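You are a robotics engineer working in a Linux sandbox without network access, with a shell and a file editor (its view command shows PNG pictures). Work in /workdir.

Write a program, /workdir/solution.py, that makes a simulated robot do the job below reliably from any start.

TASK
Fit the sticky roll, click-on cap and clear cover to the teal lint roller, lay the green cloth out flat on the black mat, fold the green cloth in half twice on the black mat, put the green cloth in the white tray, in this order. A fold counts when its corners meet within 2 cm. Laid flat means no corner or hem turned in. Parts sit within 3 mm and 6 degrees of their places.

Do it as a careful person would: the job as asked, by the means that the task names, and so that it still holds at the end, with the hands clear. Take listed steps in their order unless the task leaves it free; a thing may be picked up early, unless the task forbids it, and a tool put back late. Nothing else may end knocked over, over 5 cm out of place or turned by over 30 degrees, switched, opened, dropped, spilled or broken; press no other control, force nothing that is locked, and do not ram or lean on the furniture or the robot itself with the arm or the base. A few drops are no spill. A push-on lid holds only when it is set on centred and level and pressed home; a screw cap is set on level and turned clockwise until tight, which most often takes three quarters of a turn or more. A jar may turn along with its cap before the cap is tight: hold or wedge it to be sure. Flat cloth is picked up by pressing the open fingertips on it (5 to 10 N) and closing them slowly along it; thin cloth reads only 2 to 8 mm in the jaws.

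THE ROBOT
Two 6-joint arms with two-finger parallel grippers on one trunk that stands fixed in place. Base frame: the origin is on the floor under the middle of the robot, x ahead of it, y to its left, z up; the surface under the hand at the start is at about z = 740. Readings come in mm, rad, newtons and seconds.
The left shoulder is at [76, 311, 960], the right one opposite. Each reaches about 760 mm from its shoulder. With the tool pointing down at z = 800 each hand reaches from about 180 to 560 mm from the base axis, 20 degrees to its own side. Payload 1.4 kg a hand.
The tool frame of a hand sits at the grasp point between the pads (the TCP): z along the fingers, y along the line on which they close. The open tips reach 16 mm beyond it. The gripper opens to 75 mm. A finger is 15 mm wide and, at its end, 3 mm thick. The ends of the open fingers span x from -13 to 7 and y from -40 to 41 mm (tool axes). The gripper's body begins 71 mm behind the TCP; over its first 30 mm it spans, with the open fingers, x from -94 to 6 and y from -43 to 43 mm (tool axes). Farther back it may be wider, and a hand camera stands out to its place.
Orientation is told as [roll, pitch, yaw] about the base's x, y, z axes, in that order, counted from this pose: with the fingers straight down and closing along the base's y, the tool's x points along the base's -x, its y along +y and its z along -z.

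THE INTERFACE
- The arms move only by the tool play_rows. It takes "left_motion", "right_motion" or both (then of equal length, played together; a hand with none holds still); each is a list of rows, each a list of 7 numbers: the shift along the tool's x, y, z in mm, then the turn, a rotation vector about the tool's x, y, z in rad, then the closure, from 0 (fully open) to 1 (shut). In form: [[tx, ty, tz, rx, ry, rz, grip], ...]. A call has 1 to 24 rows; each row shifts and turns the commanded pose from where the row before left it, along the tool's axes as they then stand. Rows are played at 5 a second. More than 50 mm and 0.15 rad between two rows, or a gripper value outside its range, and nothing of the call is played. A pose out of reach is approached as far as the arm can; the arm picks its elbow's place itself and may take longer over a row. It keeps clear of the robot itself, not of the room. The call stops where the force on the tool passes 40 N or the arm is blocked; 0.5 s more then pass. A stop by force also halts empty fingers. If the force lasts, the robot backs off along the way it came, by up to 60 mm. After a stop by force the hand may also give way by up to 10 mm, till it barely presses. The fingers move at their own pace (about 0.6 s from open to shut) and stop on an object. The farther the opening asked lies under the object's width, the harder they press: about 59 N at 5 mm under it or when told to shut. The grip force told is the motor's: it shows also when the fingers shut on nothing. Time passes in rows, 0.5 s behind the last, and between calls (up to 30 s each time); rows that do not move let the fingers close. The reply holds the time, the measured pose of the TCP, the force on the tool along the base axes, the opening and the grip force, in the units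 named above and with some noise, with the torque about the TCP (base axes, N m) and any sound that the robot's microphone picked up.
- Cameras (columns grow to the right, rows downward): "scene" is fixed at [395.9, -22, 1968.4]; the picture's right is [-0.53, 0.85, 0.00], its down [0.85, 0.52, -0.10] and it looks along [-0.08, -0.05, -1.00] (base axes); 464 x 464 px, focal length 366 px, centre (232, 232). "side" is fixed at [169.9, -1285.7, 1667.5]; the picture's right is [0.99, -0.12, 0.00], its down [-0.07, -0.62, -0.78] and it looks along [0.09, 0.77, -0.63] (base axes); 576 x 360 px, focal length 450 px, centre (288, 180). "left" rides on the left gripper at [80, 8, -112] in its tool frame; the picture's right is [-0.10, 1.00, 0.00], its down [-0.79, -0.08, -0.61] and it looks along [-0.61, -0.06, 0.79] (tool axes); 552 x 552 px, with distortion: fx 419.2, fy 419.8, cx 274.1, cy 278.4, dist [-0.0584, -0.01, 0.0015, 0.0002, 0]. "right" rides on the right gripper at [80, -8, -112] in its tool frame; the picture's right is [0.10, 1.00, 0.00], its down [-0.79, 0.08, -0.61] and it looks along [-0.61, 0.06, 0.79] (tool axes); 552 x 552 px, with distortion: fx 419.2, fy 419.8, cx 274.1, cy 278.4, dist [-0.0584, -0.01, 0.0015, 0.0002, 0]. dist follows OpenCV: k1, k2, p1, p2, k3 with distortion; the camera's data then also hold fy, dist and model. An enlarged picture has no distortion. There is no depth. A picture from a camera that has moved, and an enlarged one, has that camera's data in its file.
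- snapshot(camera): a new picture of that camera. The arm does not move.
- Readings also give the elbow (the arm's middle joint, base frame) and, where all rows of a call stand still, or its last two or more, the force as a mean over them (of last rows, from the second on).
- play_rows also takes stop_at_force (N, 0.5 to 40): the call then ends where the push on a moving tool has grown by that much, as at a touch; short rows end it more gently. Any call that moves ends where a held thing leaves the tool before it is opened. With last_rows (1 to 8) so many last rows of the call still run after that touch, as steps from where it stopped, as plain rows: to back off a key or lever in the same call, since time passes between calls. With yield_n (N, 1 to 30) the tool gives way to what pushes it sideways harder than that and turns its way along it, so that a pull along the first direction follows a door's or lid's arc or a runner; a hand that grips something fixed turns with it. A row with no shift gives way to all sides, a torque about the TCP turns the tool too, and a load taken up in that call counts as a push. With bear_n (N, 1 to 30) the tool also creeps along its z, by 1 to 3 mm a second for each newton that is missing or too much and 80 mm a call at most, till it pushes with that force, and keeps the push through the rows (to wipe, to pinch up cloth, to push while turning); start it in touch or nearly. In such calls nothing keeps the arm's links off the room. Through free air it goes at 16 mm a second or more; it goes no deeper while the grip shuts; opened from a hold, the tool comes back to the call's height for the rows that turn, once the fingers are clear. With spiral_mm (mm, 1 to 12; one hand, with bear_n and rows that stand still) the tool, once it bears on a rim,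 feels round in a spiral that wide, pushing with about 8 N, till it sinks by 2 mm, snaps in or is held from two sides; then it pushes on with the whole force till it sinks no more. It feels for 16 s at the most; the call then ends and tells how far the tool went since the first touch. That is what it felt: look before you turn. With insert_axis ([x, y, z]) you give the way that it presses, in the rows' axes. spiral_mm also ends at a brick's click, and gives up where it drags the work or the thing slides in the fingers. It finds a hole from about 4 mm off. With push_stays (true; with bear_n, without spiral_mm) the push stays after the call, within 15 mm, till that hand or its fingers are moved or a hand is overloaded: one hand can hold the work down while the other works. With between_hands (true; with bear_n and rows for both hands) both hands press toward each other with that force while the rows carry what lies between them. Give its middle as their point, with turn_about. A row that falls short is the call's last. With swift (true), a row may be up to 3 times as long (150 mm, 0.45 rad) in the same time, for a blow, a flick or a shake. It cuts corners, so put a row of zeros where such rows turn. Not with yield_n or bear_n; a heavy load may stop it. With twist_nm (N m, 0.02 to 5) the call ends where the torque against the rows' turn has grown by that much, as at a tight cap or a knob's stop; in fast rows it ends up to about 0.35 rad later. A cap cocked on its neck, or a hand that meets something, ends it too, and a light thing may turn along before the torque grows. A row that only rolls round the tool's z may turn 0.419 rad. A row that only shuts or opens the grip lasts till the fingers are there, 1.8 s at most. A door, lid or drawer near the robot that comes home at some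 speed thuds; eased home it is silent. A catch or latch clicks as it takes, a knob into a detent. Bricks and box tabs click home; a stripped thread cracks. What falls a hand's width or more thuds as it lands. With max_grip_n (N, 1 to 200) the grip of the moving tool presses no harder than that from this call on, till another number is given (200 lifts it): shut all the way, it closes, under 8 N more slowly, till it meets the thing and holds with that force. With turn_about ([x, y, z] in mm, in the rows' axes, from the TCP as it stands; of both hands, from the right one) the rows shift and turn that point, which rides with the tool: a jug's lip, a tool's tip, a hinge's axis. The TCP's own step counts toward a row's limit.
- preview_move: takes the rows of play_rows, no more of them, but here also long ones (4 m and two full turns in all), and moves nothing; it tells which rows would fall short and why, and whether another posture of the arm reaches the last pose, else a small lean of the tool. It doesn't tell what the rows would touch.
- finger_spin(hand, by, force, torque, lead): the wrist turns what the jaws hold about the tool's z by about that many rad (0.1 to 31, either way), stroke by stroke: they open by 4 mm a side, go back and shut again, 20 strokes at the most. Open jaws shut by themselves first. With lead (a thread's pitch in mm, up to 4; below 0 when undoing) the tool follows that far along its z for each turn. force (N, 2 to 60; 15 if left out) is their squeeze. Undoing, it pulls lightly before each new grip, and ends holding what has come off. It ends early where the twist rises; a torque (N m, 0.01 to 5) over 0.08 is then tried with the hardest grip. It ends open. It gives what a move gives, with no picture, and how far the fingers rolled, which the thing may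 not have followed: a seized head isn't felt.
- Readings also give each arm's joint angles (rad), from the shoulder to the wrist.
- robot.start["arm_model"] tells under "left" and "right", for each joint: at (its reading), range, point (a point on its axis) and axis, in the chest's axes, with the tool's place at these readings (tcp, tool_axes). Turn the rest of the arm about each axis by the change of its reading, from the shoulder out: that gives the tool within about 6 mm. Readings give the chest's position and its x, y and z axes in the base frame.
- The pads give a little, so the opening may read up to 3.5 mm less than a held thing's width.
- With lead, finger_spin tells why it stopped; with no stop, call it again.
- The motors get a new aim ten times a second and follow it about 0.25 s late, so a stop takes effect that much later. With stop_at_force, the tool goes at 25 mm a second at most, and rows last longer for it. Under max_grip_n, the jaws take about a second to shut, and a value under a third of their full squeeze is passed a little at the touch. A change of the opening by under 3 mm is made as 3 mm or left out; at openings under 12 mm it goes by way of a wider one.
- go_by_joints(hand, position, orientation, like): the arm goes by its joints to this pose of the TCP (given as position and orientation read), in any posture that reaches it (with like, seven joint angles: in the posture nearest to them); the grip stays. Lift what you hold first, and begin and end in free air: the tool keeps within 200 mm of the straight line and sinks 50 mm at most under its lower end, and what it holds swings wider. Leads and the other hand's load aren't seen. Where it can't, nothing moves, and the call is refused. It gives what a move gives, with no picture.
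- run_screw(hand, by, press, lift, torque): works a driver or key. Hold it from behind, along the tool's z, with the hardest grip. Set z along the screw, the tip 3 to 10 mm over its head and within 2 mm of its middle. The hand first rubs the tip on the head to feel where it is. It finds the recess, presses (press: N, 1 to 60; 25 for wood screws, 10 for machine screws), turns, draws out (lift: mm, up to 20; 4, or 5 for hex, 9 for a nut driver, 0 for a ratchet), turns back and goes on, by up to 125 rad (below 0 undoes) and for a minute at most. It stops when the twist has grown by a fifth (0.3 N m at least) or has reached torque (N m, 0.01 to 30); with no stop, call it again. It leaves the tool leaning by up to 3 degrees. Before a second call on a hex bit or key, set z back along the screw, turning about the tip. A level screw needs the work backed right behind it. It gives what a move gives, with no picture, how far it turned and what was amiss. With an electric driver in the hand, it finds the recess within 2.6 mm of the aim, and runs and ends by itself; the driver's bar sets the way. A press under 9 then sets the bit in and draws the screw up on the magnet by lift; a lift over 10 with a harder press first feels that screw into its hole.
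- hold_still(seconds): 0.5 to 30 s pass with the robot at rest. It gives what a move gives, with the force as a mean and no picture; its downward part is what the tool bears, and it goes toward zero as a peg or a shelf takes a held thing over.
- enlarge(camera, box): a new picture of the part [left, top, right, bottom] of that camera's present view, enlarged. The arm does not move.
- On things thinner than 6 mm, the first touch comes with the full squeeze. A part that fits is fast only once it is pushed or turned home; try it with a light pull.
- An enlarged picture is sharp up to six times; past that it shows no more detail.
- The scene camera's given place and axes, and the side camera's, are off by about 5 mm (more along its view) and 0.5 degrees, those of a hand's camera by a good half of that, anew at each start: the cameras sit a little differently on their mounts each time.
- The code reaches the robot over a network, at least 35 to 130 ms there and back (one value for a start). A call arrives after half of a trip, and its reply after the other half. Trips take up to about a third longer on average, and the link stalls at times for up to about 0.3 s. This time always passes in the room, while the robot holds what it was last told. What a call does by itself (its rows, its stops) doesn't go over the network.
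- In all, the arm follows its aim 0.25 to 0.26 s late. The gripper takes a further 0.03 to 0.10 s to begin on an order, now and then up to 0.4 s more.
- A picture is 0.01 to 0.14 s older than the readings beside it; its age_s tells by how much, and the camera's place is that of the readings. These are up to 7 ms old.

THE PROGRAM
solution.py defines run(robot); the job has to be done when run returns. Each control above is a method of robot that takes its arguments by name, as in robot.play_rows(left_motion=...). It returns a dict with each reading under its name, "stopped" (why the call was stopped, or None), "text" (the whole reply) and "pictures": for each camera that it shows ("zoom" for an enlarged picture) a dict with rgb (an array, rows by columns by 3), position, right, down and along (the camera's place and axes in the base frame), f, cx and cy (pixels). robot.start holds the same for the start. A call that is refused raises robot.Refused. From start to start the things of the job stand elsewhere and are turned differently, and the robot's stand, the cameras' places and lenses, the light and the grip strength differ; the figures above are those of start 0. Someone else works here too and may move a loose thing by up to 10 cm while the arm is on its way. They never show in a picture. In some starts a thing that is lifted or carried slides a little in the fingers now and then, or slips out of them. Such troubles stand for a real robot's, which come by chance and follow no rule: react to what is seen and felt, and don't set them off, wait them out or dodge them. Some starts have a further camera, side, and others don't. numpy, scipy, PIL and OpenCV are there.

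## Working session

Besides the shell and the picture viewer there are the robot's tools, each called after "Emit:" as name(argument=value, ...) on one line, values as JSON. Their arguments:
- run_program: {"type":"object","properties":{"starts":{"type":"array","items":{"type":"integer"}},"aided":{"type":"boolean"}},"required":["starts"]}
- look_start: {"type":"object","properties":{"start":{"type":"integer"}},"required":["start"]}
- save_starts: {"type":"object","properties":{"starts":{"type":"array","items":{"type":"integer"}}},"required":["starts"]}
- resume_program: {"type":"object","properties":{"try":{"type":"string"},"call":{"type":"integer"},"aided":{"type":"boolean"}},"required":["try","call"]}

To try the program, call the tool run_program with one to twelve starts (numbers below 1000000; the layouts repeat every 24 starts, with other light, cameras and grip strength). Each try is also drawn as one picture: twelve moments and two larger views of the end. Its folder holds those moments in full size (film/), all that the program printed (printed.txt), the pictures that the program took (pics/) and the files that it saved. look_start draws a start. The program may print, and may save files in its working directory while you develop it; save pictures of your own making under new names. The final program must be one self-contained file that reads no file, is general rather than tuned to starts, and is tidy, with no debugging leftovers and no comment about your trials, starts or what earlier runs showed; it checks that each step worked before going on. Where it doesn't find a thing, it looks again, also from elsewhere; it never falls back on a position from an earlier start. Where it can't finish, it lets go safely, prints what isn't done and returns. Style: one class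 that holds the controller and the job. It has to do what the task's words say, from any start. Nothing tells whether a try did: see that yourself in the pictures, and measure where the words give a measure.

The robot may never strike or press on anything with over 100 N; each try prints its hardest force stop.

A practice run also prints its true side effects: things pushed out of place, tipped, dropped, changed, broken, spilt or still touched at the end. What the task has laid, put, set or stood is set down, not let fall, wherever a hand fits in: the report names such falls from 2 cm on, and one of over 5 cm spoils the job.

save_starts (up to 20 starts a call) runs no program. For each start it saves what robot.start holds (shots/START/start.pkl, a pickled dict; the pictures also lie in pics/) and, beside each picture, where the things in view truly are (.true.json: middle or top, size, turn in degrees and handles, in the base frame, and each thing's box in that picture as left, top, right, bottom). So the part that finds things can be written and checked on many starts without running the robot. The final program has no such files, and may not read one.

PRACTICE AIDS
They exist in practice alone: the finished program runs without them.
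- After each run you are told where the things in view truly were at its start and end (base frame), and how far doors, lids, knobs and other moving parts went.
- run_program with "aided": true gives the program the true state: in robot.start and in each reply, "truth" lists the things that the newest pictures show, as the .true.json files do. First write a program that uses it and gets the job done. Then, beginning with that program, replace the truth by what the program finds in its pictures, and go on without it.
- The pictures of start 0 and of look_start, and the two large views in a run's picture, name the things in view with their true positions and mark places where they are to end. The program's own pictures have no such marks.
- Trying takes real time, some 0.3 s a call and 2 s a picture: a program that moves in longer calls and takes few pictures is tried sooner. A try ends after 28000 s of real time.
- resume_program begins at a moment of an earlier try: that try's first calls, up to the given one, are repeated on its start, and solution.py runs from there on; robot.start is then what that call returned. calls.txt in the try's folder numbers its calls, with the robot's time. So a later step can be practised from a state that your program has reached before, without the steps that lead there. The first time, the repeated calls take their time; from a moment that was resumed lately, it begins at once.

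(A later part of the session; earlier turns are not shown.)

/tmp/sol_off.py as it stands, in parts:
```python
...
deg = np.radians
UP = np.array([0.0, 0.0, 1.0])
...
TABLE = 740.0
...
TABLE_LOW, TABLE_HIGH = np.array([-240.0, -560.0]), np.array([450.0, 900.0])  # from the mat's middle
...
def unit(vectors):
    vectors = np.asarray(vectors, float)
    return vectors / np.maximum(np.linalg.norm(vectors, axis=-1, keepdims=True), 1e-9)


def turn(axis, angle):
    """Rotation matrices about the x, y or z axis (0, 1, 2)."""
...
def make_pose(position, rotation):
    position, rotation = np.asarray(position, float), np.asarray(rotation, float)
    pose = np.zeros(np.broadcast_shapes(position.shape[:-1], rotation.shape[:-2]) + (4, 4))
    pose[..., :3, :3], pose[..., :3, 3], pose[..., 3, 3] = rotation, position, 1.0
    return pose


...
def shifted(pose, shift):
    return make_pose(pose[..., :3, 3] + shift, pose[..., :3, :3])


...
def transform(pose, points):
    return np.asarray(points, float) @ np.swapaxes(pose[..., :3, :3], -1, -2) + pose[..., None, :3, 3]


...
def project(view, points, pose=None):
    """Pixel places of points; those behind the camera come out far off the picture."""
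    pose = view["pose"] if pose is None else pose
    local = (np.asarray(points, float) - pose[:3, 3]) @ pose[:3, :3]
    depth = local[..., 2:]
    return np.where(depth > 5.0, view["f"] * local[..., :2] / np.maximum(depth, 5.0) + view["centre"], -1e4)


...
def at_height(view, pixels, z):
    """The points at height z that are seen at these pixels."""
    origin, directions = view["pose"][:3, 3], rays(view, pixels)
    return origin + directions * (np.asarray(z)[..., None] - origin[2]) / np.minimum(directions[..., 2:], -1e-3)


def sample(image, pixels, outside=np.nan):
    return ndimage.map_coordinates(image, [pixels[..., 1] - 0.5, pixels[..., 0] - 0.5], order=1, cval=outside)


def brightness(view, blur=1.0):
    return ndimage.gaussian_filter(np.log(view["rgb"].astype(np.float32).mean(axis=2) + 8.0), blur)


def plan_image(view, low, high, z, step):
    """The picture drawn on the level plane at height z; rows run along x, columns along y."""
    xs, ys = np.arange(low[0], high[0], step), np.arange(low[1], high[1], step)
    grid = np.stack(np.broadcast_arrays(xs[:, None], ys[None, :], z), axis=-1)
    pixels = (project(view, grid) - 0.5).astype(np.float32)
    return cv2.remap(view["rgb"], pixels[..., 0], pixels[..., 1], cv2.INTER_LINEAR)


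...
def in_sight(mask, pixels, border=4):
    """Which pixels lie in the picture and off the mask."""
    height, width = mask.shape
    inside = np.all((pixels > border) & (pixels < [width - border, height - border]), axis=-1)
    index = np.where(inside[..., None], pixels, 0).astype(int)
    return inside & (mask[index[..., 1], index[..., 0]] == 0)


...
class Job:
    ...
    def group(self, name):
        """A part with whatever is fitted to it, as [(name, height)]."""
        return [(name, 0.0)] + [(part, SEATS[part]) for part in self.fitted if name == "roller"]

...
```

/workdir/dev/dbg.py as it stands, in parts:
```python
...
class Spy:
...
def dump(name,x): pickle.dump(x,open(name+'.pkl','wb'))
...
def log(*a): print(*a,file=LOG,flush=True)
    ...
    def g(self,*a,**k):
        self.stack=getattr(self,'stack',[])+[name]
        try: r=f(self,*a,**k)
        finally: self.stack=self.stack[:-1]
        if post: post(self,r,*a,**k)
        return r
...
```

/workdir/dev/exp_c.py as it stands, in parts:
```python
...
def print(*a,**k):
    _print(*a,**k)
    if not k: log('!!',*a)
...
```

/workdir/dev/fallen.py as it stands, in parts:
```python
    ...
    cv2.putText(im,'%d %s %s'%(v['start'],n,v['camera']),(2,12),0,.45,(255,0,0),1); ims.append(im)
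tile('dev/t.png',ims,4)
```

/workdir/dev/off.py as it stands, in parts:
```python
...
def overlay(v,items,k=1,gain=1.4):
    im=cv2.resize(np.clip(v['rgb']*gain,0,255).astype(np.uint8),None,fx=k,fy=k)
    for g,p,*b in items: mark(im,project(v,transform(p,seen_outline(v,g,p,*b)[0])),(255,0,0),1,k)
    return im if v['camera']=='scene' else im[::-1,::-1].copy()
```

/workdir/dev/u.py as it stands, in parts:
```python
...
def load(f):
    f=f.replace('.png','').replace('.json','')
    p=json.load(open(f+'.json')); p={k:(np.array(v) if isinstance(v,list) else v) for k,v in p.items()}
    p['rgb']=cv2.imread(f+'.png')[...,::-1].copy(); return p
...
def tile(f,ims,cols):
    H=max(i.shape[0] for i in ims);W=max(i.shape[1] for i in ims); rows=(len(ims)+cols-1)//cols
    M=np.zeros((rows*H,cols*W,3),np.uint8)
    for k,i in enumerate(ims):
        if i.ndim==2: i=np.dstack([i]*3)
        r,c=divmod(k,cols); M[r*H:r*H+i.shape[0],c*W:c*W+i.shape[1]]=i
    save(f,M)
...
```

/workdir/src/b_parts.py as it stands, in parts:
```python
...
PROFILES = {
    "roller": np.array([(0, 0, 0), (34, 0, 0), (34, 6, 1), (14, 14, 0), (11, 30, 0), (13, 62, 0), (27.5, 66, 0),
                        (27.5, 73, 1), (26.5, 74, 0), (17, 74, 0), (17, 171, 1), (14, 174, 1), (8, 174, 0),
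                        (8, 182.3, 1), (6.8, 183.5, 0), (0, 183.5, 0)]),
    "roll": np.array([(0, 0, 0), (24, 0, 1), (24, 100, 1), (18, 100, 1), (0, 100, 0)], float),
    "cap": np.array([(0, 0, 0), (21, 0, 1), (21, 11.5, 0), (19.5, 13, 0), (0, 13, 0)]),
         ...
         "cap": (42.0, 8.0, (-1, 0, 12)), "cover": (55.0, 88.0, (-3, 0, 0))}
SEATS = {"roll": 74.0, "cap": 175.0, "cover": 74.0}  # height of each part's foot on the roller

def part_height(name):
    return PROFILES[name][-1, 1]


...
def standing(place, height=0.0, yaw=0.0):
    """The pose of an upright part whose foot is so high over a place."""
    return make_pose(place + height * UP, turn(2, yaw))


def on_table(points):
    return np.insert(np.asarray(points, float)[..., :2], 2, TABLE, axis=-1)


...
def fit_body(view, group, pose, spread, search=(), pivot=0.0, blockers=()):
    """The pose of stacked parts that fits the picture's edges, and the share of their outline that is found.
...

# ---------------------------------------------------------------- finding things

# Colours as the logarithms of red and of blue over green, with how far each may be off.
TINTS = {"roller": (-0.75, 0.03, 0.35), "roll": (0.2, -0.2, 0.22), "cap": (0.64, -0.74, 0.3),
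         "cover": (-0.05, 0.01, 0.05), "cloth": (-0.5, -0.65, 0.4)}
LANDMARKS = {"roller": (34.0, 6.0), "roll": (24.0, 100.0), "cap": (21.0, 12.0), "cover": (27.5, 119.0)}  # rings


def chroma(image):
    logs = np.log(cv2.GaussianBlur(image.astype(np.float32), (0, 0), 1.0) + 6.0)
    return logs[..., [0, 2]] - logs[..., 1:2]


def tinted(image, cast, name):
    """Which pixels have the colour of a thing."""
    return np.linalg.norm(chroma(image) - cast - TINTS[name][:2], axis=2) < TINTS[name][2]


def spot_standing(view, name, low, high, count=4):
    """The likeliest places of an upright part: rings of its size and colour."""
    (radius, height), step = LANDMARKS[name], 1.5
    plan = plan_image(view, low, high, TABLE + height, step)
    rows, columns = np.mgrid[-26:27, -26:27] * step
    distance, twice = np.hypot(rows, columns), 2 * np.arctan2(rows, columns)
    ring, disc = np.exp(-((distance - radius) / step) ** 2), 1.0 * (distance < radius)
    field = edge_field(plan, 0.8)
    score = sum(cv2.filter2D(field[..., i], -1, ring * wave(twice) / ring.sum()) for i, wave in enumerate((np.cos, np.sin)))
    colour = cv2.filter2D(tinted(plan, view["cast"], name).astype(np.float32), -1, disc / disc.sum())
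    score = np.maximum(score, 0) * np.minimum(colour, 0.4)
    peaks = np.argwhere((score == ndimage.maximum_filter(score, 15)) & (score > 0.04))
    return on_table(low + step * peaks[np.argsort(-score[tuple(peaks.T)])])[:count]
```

```bash
cd /workdir && python3 - <<'P'
p='src/b_parts.py'; s=open(p).read()
i=s.index('\n\n\n\n# ---------------------------------------------------------------- finding things')
s=s[:i]+'''

# ---------------------------------------------------------------- finding things

# Colours as the logarithms of red and of blue over green, with how far each may be off.
TINTS = {"roller": (-0.7, 0.03, 0.4), "roll": (0.035, -0.055, 0.28), "cap": (0.6, -0.7, 0.3),
         "cover": (-0.05, 0.0, 0.15), "cloth": (-0.5, -0.65, 0.4)}


def chroma(image):
    logs = np.log(cv2.GaussianBlur(image.astype(np.float32), (0, 0), 1.0) + 6.0)
    return logs[..., [0, 2]] - logs[..., 1:2]


def tinted(image, cast, name):
    """Which pixels have about the colour of a thing."""
    return np.linalg.norm(chroma(image) - cast - TINTS[name][:2], axis=2) < TINTS[name][2]


def likeness(image, cast, name):
    """How far each pixel's colour goes from grey toward that of a thing, from 0 to 1."""
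    tint = np.array(TINTS[name][:2])
    return np.clip((chroma(image) - cast) @ tint / (tint @ tint), 0.0, 1.0) * tinted(image, cast, name)


def silhouette(view, group, pose, z, low, step, size):
    """Stacked parts as they show in a square plan image at height z."""
    mask = np.zeros((size, size), np.uint8)
    circle = turn(2, np.linspace(0, 2 * np.pi, 16, endpoint=False))[:, :, 0]
    for name, foot in group:
        rings = PROFILES[name][:, :1, None] * circle + (foot + PROFILES[name][:, 1:2, None]) * UP
        flat = (at_height(view, project(view, transform(pose, rings)), z)[..., :2] - low) / step
        for band in np.concatenate([flat[:-1], flat[1:]], axis=1):
            cv2.fillConvexPoly(mask, cv2.convexHull(np.int32(16 * band[:, ::-1].clip(-size, 2 * size))), 1, shift=4)
    return mask


def colour_match(view, group, poses, reach):
    """Of several poses that whose silhouette stands out most by its colour, when shifted a little; and how much."""
    name, step, half = group[0][0], 3.0, 45
    middle = midpoint(name, poses[0])
    low, steps = middle[:2] - step * half, int(reach / step)
    plan = plan_image(view, low - step * steps, middle[:2] + step * (half + steps + 0.5), middle[2], step)
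    like = np.float32(np.max([likeness(plan, view["cast"], part) for part, _ in group], axis=0))
    best = -1.0, poses[0]
    for pose in poses:
        mask = silhouette(view, group, pose, middle[2], low, step, 2 * half + 1)
        fringe = cv2.dilate(mask, np.ones((7, 7))) - mask
        scores = cv2.matchTemplate(like, np.float32(mask / (mask.sum() + 1) - fringe / (fringe.sum() + 1)), cv2.TM_CCORR)
        if scores.max() > best[0]:
            shift = np.subtract(np.unravel_index(scores.argmax(), scores.shape), steps)
            best = scores.max(), shifted(pose, np.append(step * shift, 0.0))
    return best


def spot(view, group, low, high):
    """Likely poses of a part with their merits: upright and lying, at the clearest patches of its colour."""
    name, step = group[0][0], 3.0
    like = likeness(plan_image(view, low, high, TABLE + 20.0, step), view["cast"], name)
    patches = cv2.GaussianBlur(like, (0, 0), 4.0) - cv2.GaussianBlur(like, (0, 0), 12.0)
    peaks = np.argwhere((patches == ndimage.maximum_filter(patches, 25)) & (patches > 0.12))
    pixels = project(view, on_table(low + step * peaks[np.argsort(-patches[tuple(peaks.T)])[:6]]) + 20.0 * UP)
    guesses = []
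    for pixel, (tip, yaws) in itertools.product(pixels, ((0.0, np.zeros(1)), (LYING[name], deg(np.arange(0, 360, 10))))):
        place = at_height(view, pixel, midpoint(name, resting(name, TABLE * UP, tip))[2])
        guesses.append(colour_match(view, group, resting(name, on_table(place), tip, yaws), 54.0))
    return sorted((guess for guess in guesses if guess[0] > 0.25), key=lambda guess: -guess[0])[:4]


def wrong_way_round(view, name, pose):
    """Whether the open foot of cap or cover shows where the pose has its top."""
    ends = np.array([[0.0, 0.0, 0.0], part_height(name) * UP])
    facing = unit(view["pose"][:3, 3] - midpoint(name, pose)) @ pose[:3, 2]
    circle = turn(2, np.linspace(0, 2 * np.pi, 16, endpoint=False))[:, :, 0]
    if name == "cap" and abs(facing) > 0.5:
        middle, ring = (sample(brightness(view), project(view, transform(pose, ends[int(facing > 0)] + radius * circle))).mean()
                        for radius in (4.0, 15.0))
        return (middle < ring - 0.2) == (facing > 0)
    if name == "cover" and 0.25 < abs(facing) < 0.93:
        redness = ndimage.gaussian_filter(chroma(view["rgb"])[..., 0], 2.0)
        foot, top = (sample(redness, project(view, transform(pose, end + 11.0 * circle))).mean() for end in ends)
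        return top > foot + 0.006
    return False
'''
s=s.replace('''def on_table(points):''','''def midpoint(name, pose):
    return pose[..., :3, 3] + part_height(name) / 2 * pose[..., :3, 2]


def resting(name, place, tip, yaw=0.0):
    """The pose of a part that rests on a place, with its top tipped over by an angle toward `yaw`."""
    radii, heights, _ = PROFILES[name].T
    foot = -part_height(name) / 2 * np.sin(tip), 0.0, np.max(radii * abs(np.sin(tip)) - heights * np.cos(tip))
    return standing(place, 0.0, yaw) @ make_pose(foot, turn(1, tip))


def upright(pose):
    return pose[2, 2] > 0.9


def turned_over(name, pose):
    return pose @ make_pose(part_height(name) * UP, turn(0, np.pi))


def on_table(points):''')
s=s.replace('''SEATS = {"roll"''','''LYING = {"roller": deg(95.5), "roll": deg(90), "cap": deg(90), "cover": deg(90)}  # how far each can tip over
SEATS = {"roll"''')
open(p,'w').write(s)
P
cat > dev/det.py <<'P'
from off import *
S=pickle.load(open('dev/set.pkl','rb'))
def meas(v,g,pose,reach):
    name=g[0][0]; steps=np.arange(-reach,reach+1.,1.5)
    if abs(pose[2,2])>.9: return fit_body(v,g,pose,np.array([5,5,0.7 if v['camera']=='scene' else 2.5,.004,.004,0,0]),[(0,steps),(1,steps)],.9*part_height(name))
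    return fit_body(v,g,pose,np.array([0.7 if v['camera']=='scene' else 2.5,5,5,.08,.004,0,0]),[(1,steps),(2,steps),(3,deg(np.arange(-6,7,2)))],.5*part_height(name))
R=[]; t0=time.time()
for i,v in enumerate(S):
    if v['camera']=='scene' and v['f']>1300: continue
    if int(sys.argv[1])>1 and i%int(sys.argv[1]): continue
    for name in PROFILES:
        if name not in v['things']: continue
        c,t=v['things'][name]; vis=in_sight(v['mask'],project(v,c[None]),30)[0]
        low,high=v['mat'][:2]+TABLE_LOW,v['mat'][:2]+TABLE_HIGH
        if v['camera']!='scene':
            m=v['things'][v['tag'].split()[1].split('/')[1]][0][:2]; low,high=m-220,m+220; vis&=abs(c[:2]-m).max()<170
        out=[]
        for merit,pose in spot(v,[(name,0.)],low,high):
            p,sh=meas(v,[(name,0.)],pose,6.)
            err=np.linalg.norm(midpoint(name,p)[:2]-c[:2]); good=err<16 and (abs(p[2,2])>.9)==(t<20 or t>160)
            out.append((merit,sh,abs(p[2,2])>.9,good,err,wrong_way_round(v,name,p)))
        R.append((i,name,v['camera'],vis,t,out))
pickle.dump(R,open('dev/det.pkl','wb')); print(time.time()-t0,len(R))
P
cat > dev/det2.py <<'P'
import pickle,numpy as np
np.set_printoptions(precision=2,suppress=True,linewidth=200)
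R=pickle.load(open('dev/det.pkl','rb'))
for name in ('roller','roll','cap','cover'):
  for cam in ('scene','left'):
    r=[x for x in R if x[1]==name and x[2]==cam]
    G=np.array([o[:2] for x in r if x[3] for o in x[5] if o[3]]); F=np.array([o[:2] for x in r for o in x[5] if o[4]>60]+[(0,0)])
    print(name,cam,sum(x[3] for x in r),'good pct0,10,50',np.percentile(G,[0,10,50],axis=0).T.round(2).tolist(),'false',len(F)-1,F[F.sum(1).argmax()])
    for x in r:
        o=sorted(x[5],key=lambda o:-(o[0]+o[1]+.1*o[2]))
        if x[3] and (not o or not o[0][3] or (o[0][5]!=(x[4]>160) and x[4]!=90)): print('   BAD',x[0],x[4],np.array(o,float).round(2).tolist()[:3])
P
python3 dev/det.py 1 && python3 dev/det2.py
```

```text
514.0806391239166 536
roller scene 63 good pct0,10,50 [[0.6, 0.72, 0.77], [0.66, 0.73, 0.76]] false 27 [0.74 0.59]
   BAD 164 0 [[0.82, 0.81, 1.0, 0.0, 16.86, 0.0], [0.78, 0.81, 1.0, 0.0, 16.84, 0.0], [0.61, 0.26, 0.0, 0.0, 73.23, 0.0]]
roller left 16 good pct0,10,50 [[0.44, 0.61, 0.71], [0.19, 0.29, 0.61]] false 28 [0.64 0.61]
roll scene 73 good pct0,10,50 [[0.47, 0.5, 0.59], [0.76, 0.85, 0.93]] false 268 [0.65 0.68]
   BAD 139 0 [[0.47, 0.38, 1.0, 0.0, 496.41, 0.0], [0.46, 0.38, 1.0, 0.0, 496.45, 0.0], [0.52, 0.34, 0.0, 0.0, 486.29, 0.0]]
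   BAD 143 0 [[0.47, 0.39, 1.0, 0.0, 496.43, 0.0], [0.47, 0.37, 1.0, 0.0, 496.38, 0.0], [0.53, 0.35, 0.0, 0.0, 486.04, 0.0]]
   BAD 164 0 [[0.58, 0.93, 1.0, 0.0, 16.1, 0.0], [0.53, 0.51, 0.0, 0.0, 25.57, 0.0], [0.49, 0.36, 0.0, 0.0, 253.92, 0.0]]
roll left 25 good pct0,10,50 [[0.25, 0.4, 0.51], [0.31, 0.5, 0.87]] false 54 [0.56 0.49]
   BAD 20 90 [[0.33, 0.0, 0.0, 0.0, 253.71, 0.0], [0.31, 0.0, 0.0, 0.0, 291.65, 0.0], [0.31, 0.0, 0.0, 0.0, 249.41, 0.0]]
   BAD 24 90 [[0.32, 0.0, 0.0, 0.0, 325.62, 0.0], [0.31, 0.0, 0.0, 0.0, 324.2, 0.0], [0.31, 0.0, 0.0, 0.0, 402.45, 0.0]]
   BAD 67 90 [[0.41, 0.31, 0.0, 0.0, 42.74, 0.0], [0.32, 0.21, 1.0, 0.0, 66.0, 0.0], [0.33, 0.0, 0.0, 0.0, 252.73, 0.0]]
   BAD 142 0 [[0.26, 0.36, 0.0, 0.0, 23.06, 0.0], [0.28, 0.28, 0.0, 0.0, 19.85, 0.0]]
cap scene 84 good pct0,10,50 [[0.55, 0.61, 0.64], [0.62, 0.92, 0.97]] false 0 [0 0]
   BAD 21 0 [[0.44, 0.47, 0.0, 0.0, 12.87, 0.0]]
   BAD 25 0 [[0.42, 0.47, 0.0, 0.0, 13.0, 0.0]]
   BAD 139 0 [[0.83, 0.73, 1.0, 0.0, 37.17, 0.0], [0.71, 0.25, 0.0, 0.0, 38.38, 0.0]]
   BAD 143 0 [[0.83, 0.73, 1.0, 0.0, 37.19, 0.0], [0.71, 0.26, 0.0, 0.0, 38.43, 0.0]]
cap left 17 good pct0,10,50 [[0.48, 0.57, 0.64], [0.4, 0.81, 0.89]] false 2 [0.67 0.36]
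   BAD 142 0 [[0.67, 0.36, 0.0, 0.0, 68.2, 0.0], [0.62, 0.3, 1.0, 0.0, 75.74, 0.0]]
cover scene 77 good pct0,10,50 [[0.56, 0.63, 0.68], [0.4, 0.46, 0.64]] false 166 [0.53 0.64]
   BAD 17 1 [[0.7, 0.77, 1.0, 1.0, 1.64, 1.0], [0.68, 0.77, 1.0, 1.0, 1.69, 1.0], [0.59, 0.43, 0.0, 0.0, 14.41, 1.0]]
   BAD 18 1 [[0.67, 0.72, 1.0, 1.0, 1.67, 1.0], [0.67, 0.72, 1.0, 1.0, 1.7, 1.0], [0.56, 0.55, 0.0, 0.0, 10.33, 1.0]]
   BAD 21 1 [[0.68, 0.76, 1.0, 1.0, 2.01, 1.0], [0.65, 0.76, 1.0, 1.0, 2.0, 1.0], [0.56, 0.41, 0.0, 0.0, 13.78, 1.0]]
   BAD 22 1 [[0.66, 0.83, 1.0, 1.0, 1.83, 1.0], [0.65, 0.83, 1.0, 1.0, 1.84, 1.0], [0.55, 0.5, 0.0, 0.0, 10.91, 0.0]]
   BAD 25 1 [[0.67, 0.79, 1.0, 1.0, 2.02, 1.0], [0.57, 0.42, 0.0, 0.0, 14.05, 1.0], [0.39, 0.37, 0.0, 0.0, 218.55, 0.0]]
   BAD 26 1 [[0.67, 0.85, 1.0, 1.0, 1.85, 1.0], [0.56, 0.43, 0.0, 0.0, 12.97, 1.0], [0.33, 0.22, 0.0, 0.0, 863.06, 0.0]]
   BAD 117 0 [[0.76, 0.43, 1.0, 0.0, 16.42, 0.0], [0.77, 0.42, 1.0, 0.0, 16.55, 0.0], [0.72, 0.44, 0.0, 0.0, 26.68, 0.0]]
cover left 17 good pct0,10,50 [[0.51, 0.54, 0.68], [0.31, 0.47, 0.61]] false 7 [0.58 0.4 ]
   BAD 20 1 [[0.75, 0.59, 1.0, 1.0, 1.45, 1.0], [0.53, 0.31, 1.0, 1.0, 12.27, 1.0], [0.6, 0.32, 0.0, 0.0, 44.78, 0.0]]
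   BAD 24 1 [[0.71, 0.63, 1.0, 1.0, 6.03, 1.0], [0.5, 0.44, 1.0, 0.0, 22.34, 1.0], [0.58, 0.4, 0.0, 0.0, 75.73, 1.0]]
   BAD 33 0 [[0.68, 0.31, 1.0, 1.0, 5.38, 1.0], [0.57, 0.26, 0.0, 0.0, 35.05, 0.0], [0.28, 0.19, 0.0, 0.0, 24.02, 1.0]]
   BAD 108 0 [[0.68, 0.62, 1.0, 1.0, 0.55, 1.0], [0.61, 0.61, 1.0, 1.0, 0.57, 1.0], [0.65, 0.38, 0.0, 0.0, 34.06, 0.0]]
   BAD 125 90 [[0.45, 0.5, 0.0, 0.0, 29.87, 0.0], [0.44, 0.43, 0.0, 0.0, 44.86, 0.0], [0.42, 0.17, 1.0, 0.0, 24.38, 0.0]]
```

```bash
cd /workdir && cat > dev/det3.py <<'P'
from off import *
exec(open('dev/det.py').read().split('R=[]')[0])
R=pickle.load(open('dev/det.pkl','rb')); ims=[]
F=sorted([(o[0]+o[1],x[0],x[1],k) for x in R for k,o in enumerate(x[5]) if o[4]>60 and x[2]=='scene'],reverse=True)
cnt={}
for sc,i,name,k in F:
    cnt[name]=cnt.get(name,0)+1
    if cnt[name]>(8 if name!='roller' else 4): continue
    v=S[i]; m,pose=spot(v,[(name,0.)],v['mat'][:2]+TABLE_LOW,v['mat'][:2]+TABLE_HIGH)[k]; p,sh=meas(v,[(name,0.)],pose,6.)
    im=overlay(v,[([(name,0.)],p)],2); u=2*project(v,midpoint(name,p)); im=cv2.getRectSubPix(im,(260,260),tuple(map(float,u)))
    cv2.putText(im,'%d %s %.2f %.2f %s'%(i,name,m,sh,(midpoint(name,p)[:2]-v['mat'][:2]).round()),(2,12),0,.42,(255,255,0),1); ims.append(im)
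tile('dev/t.png',ims,5)
P
python3 dev/det3.py
```

```text
(no output)
```

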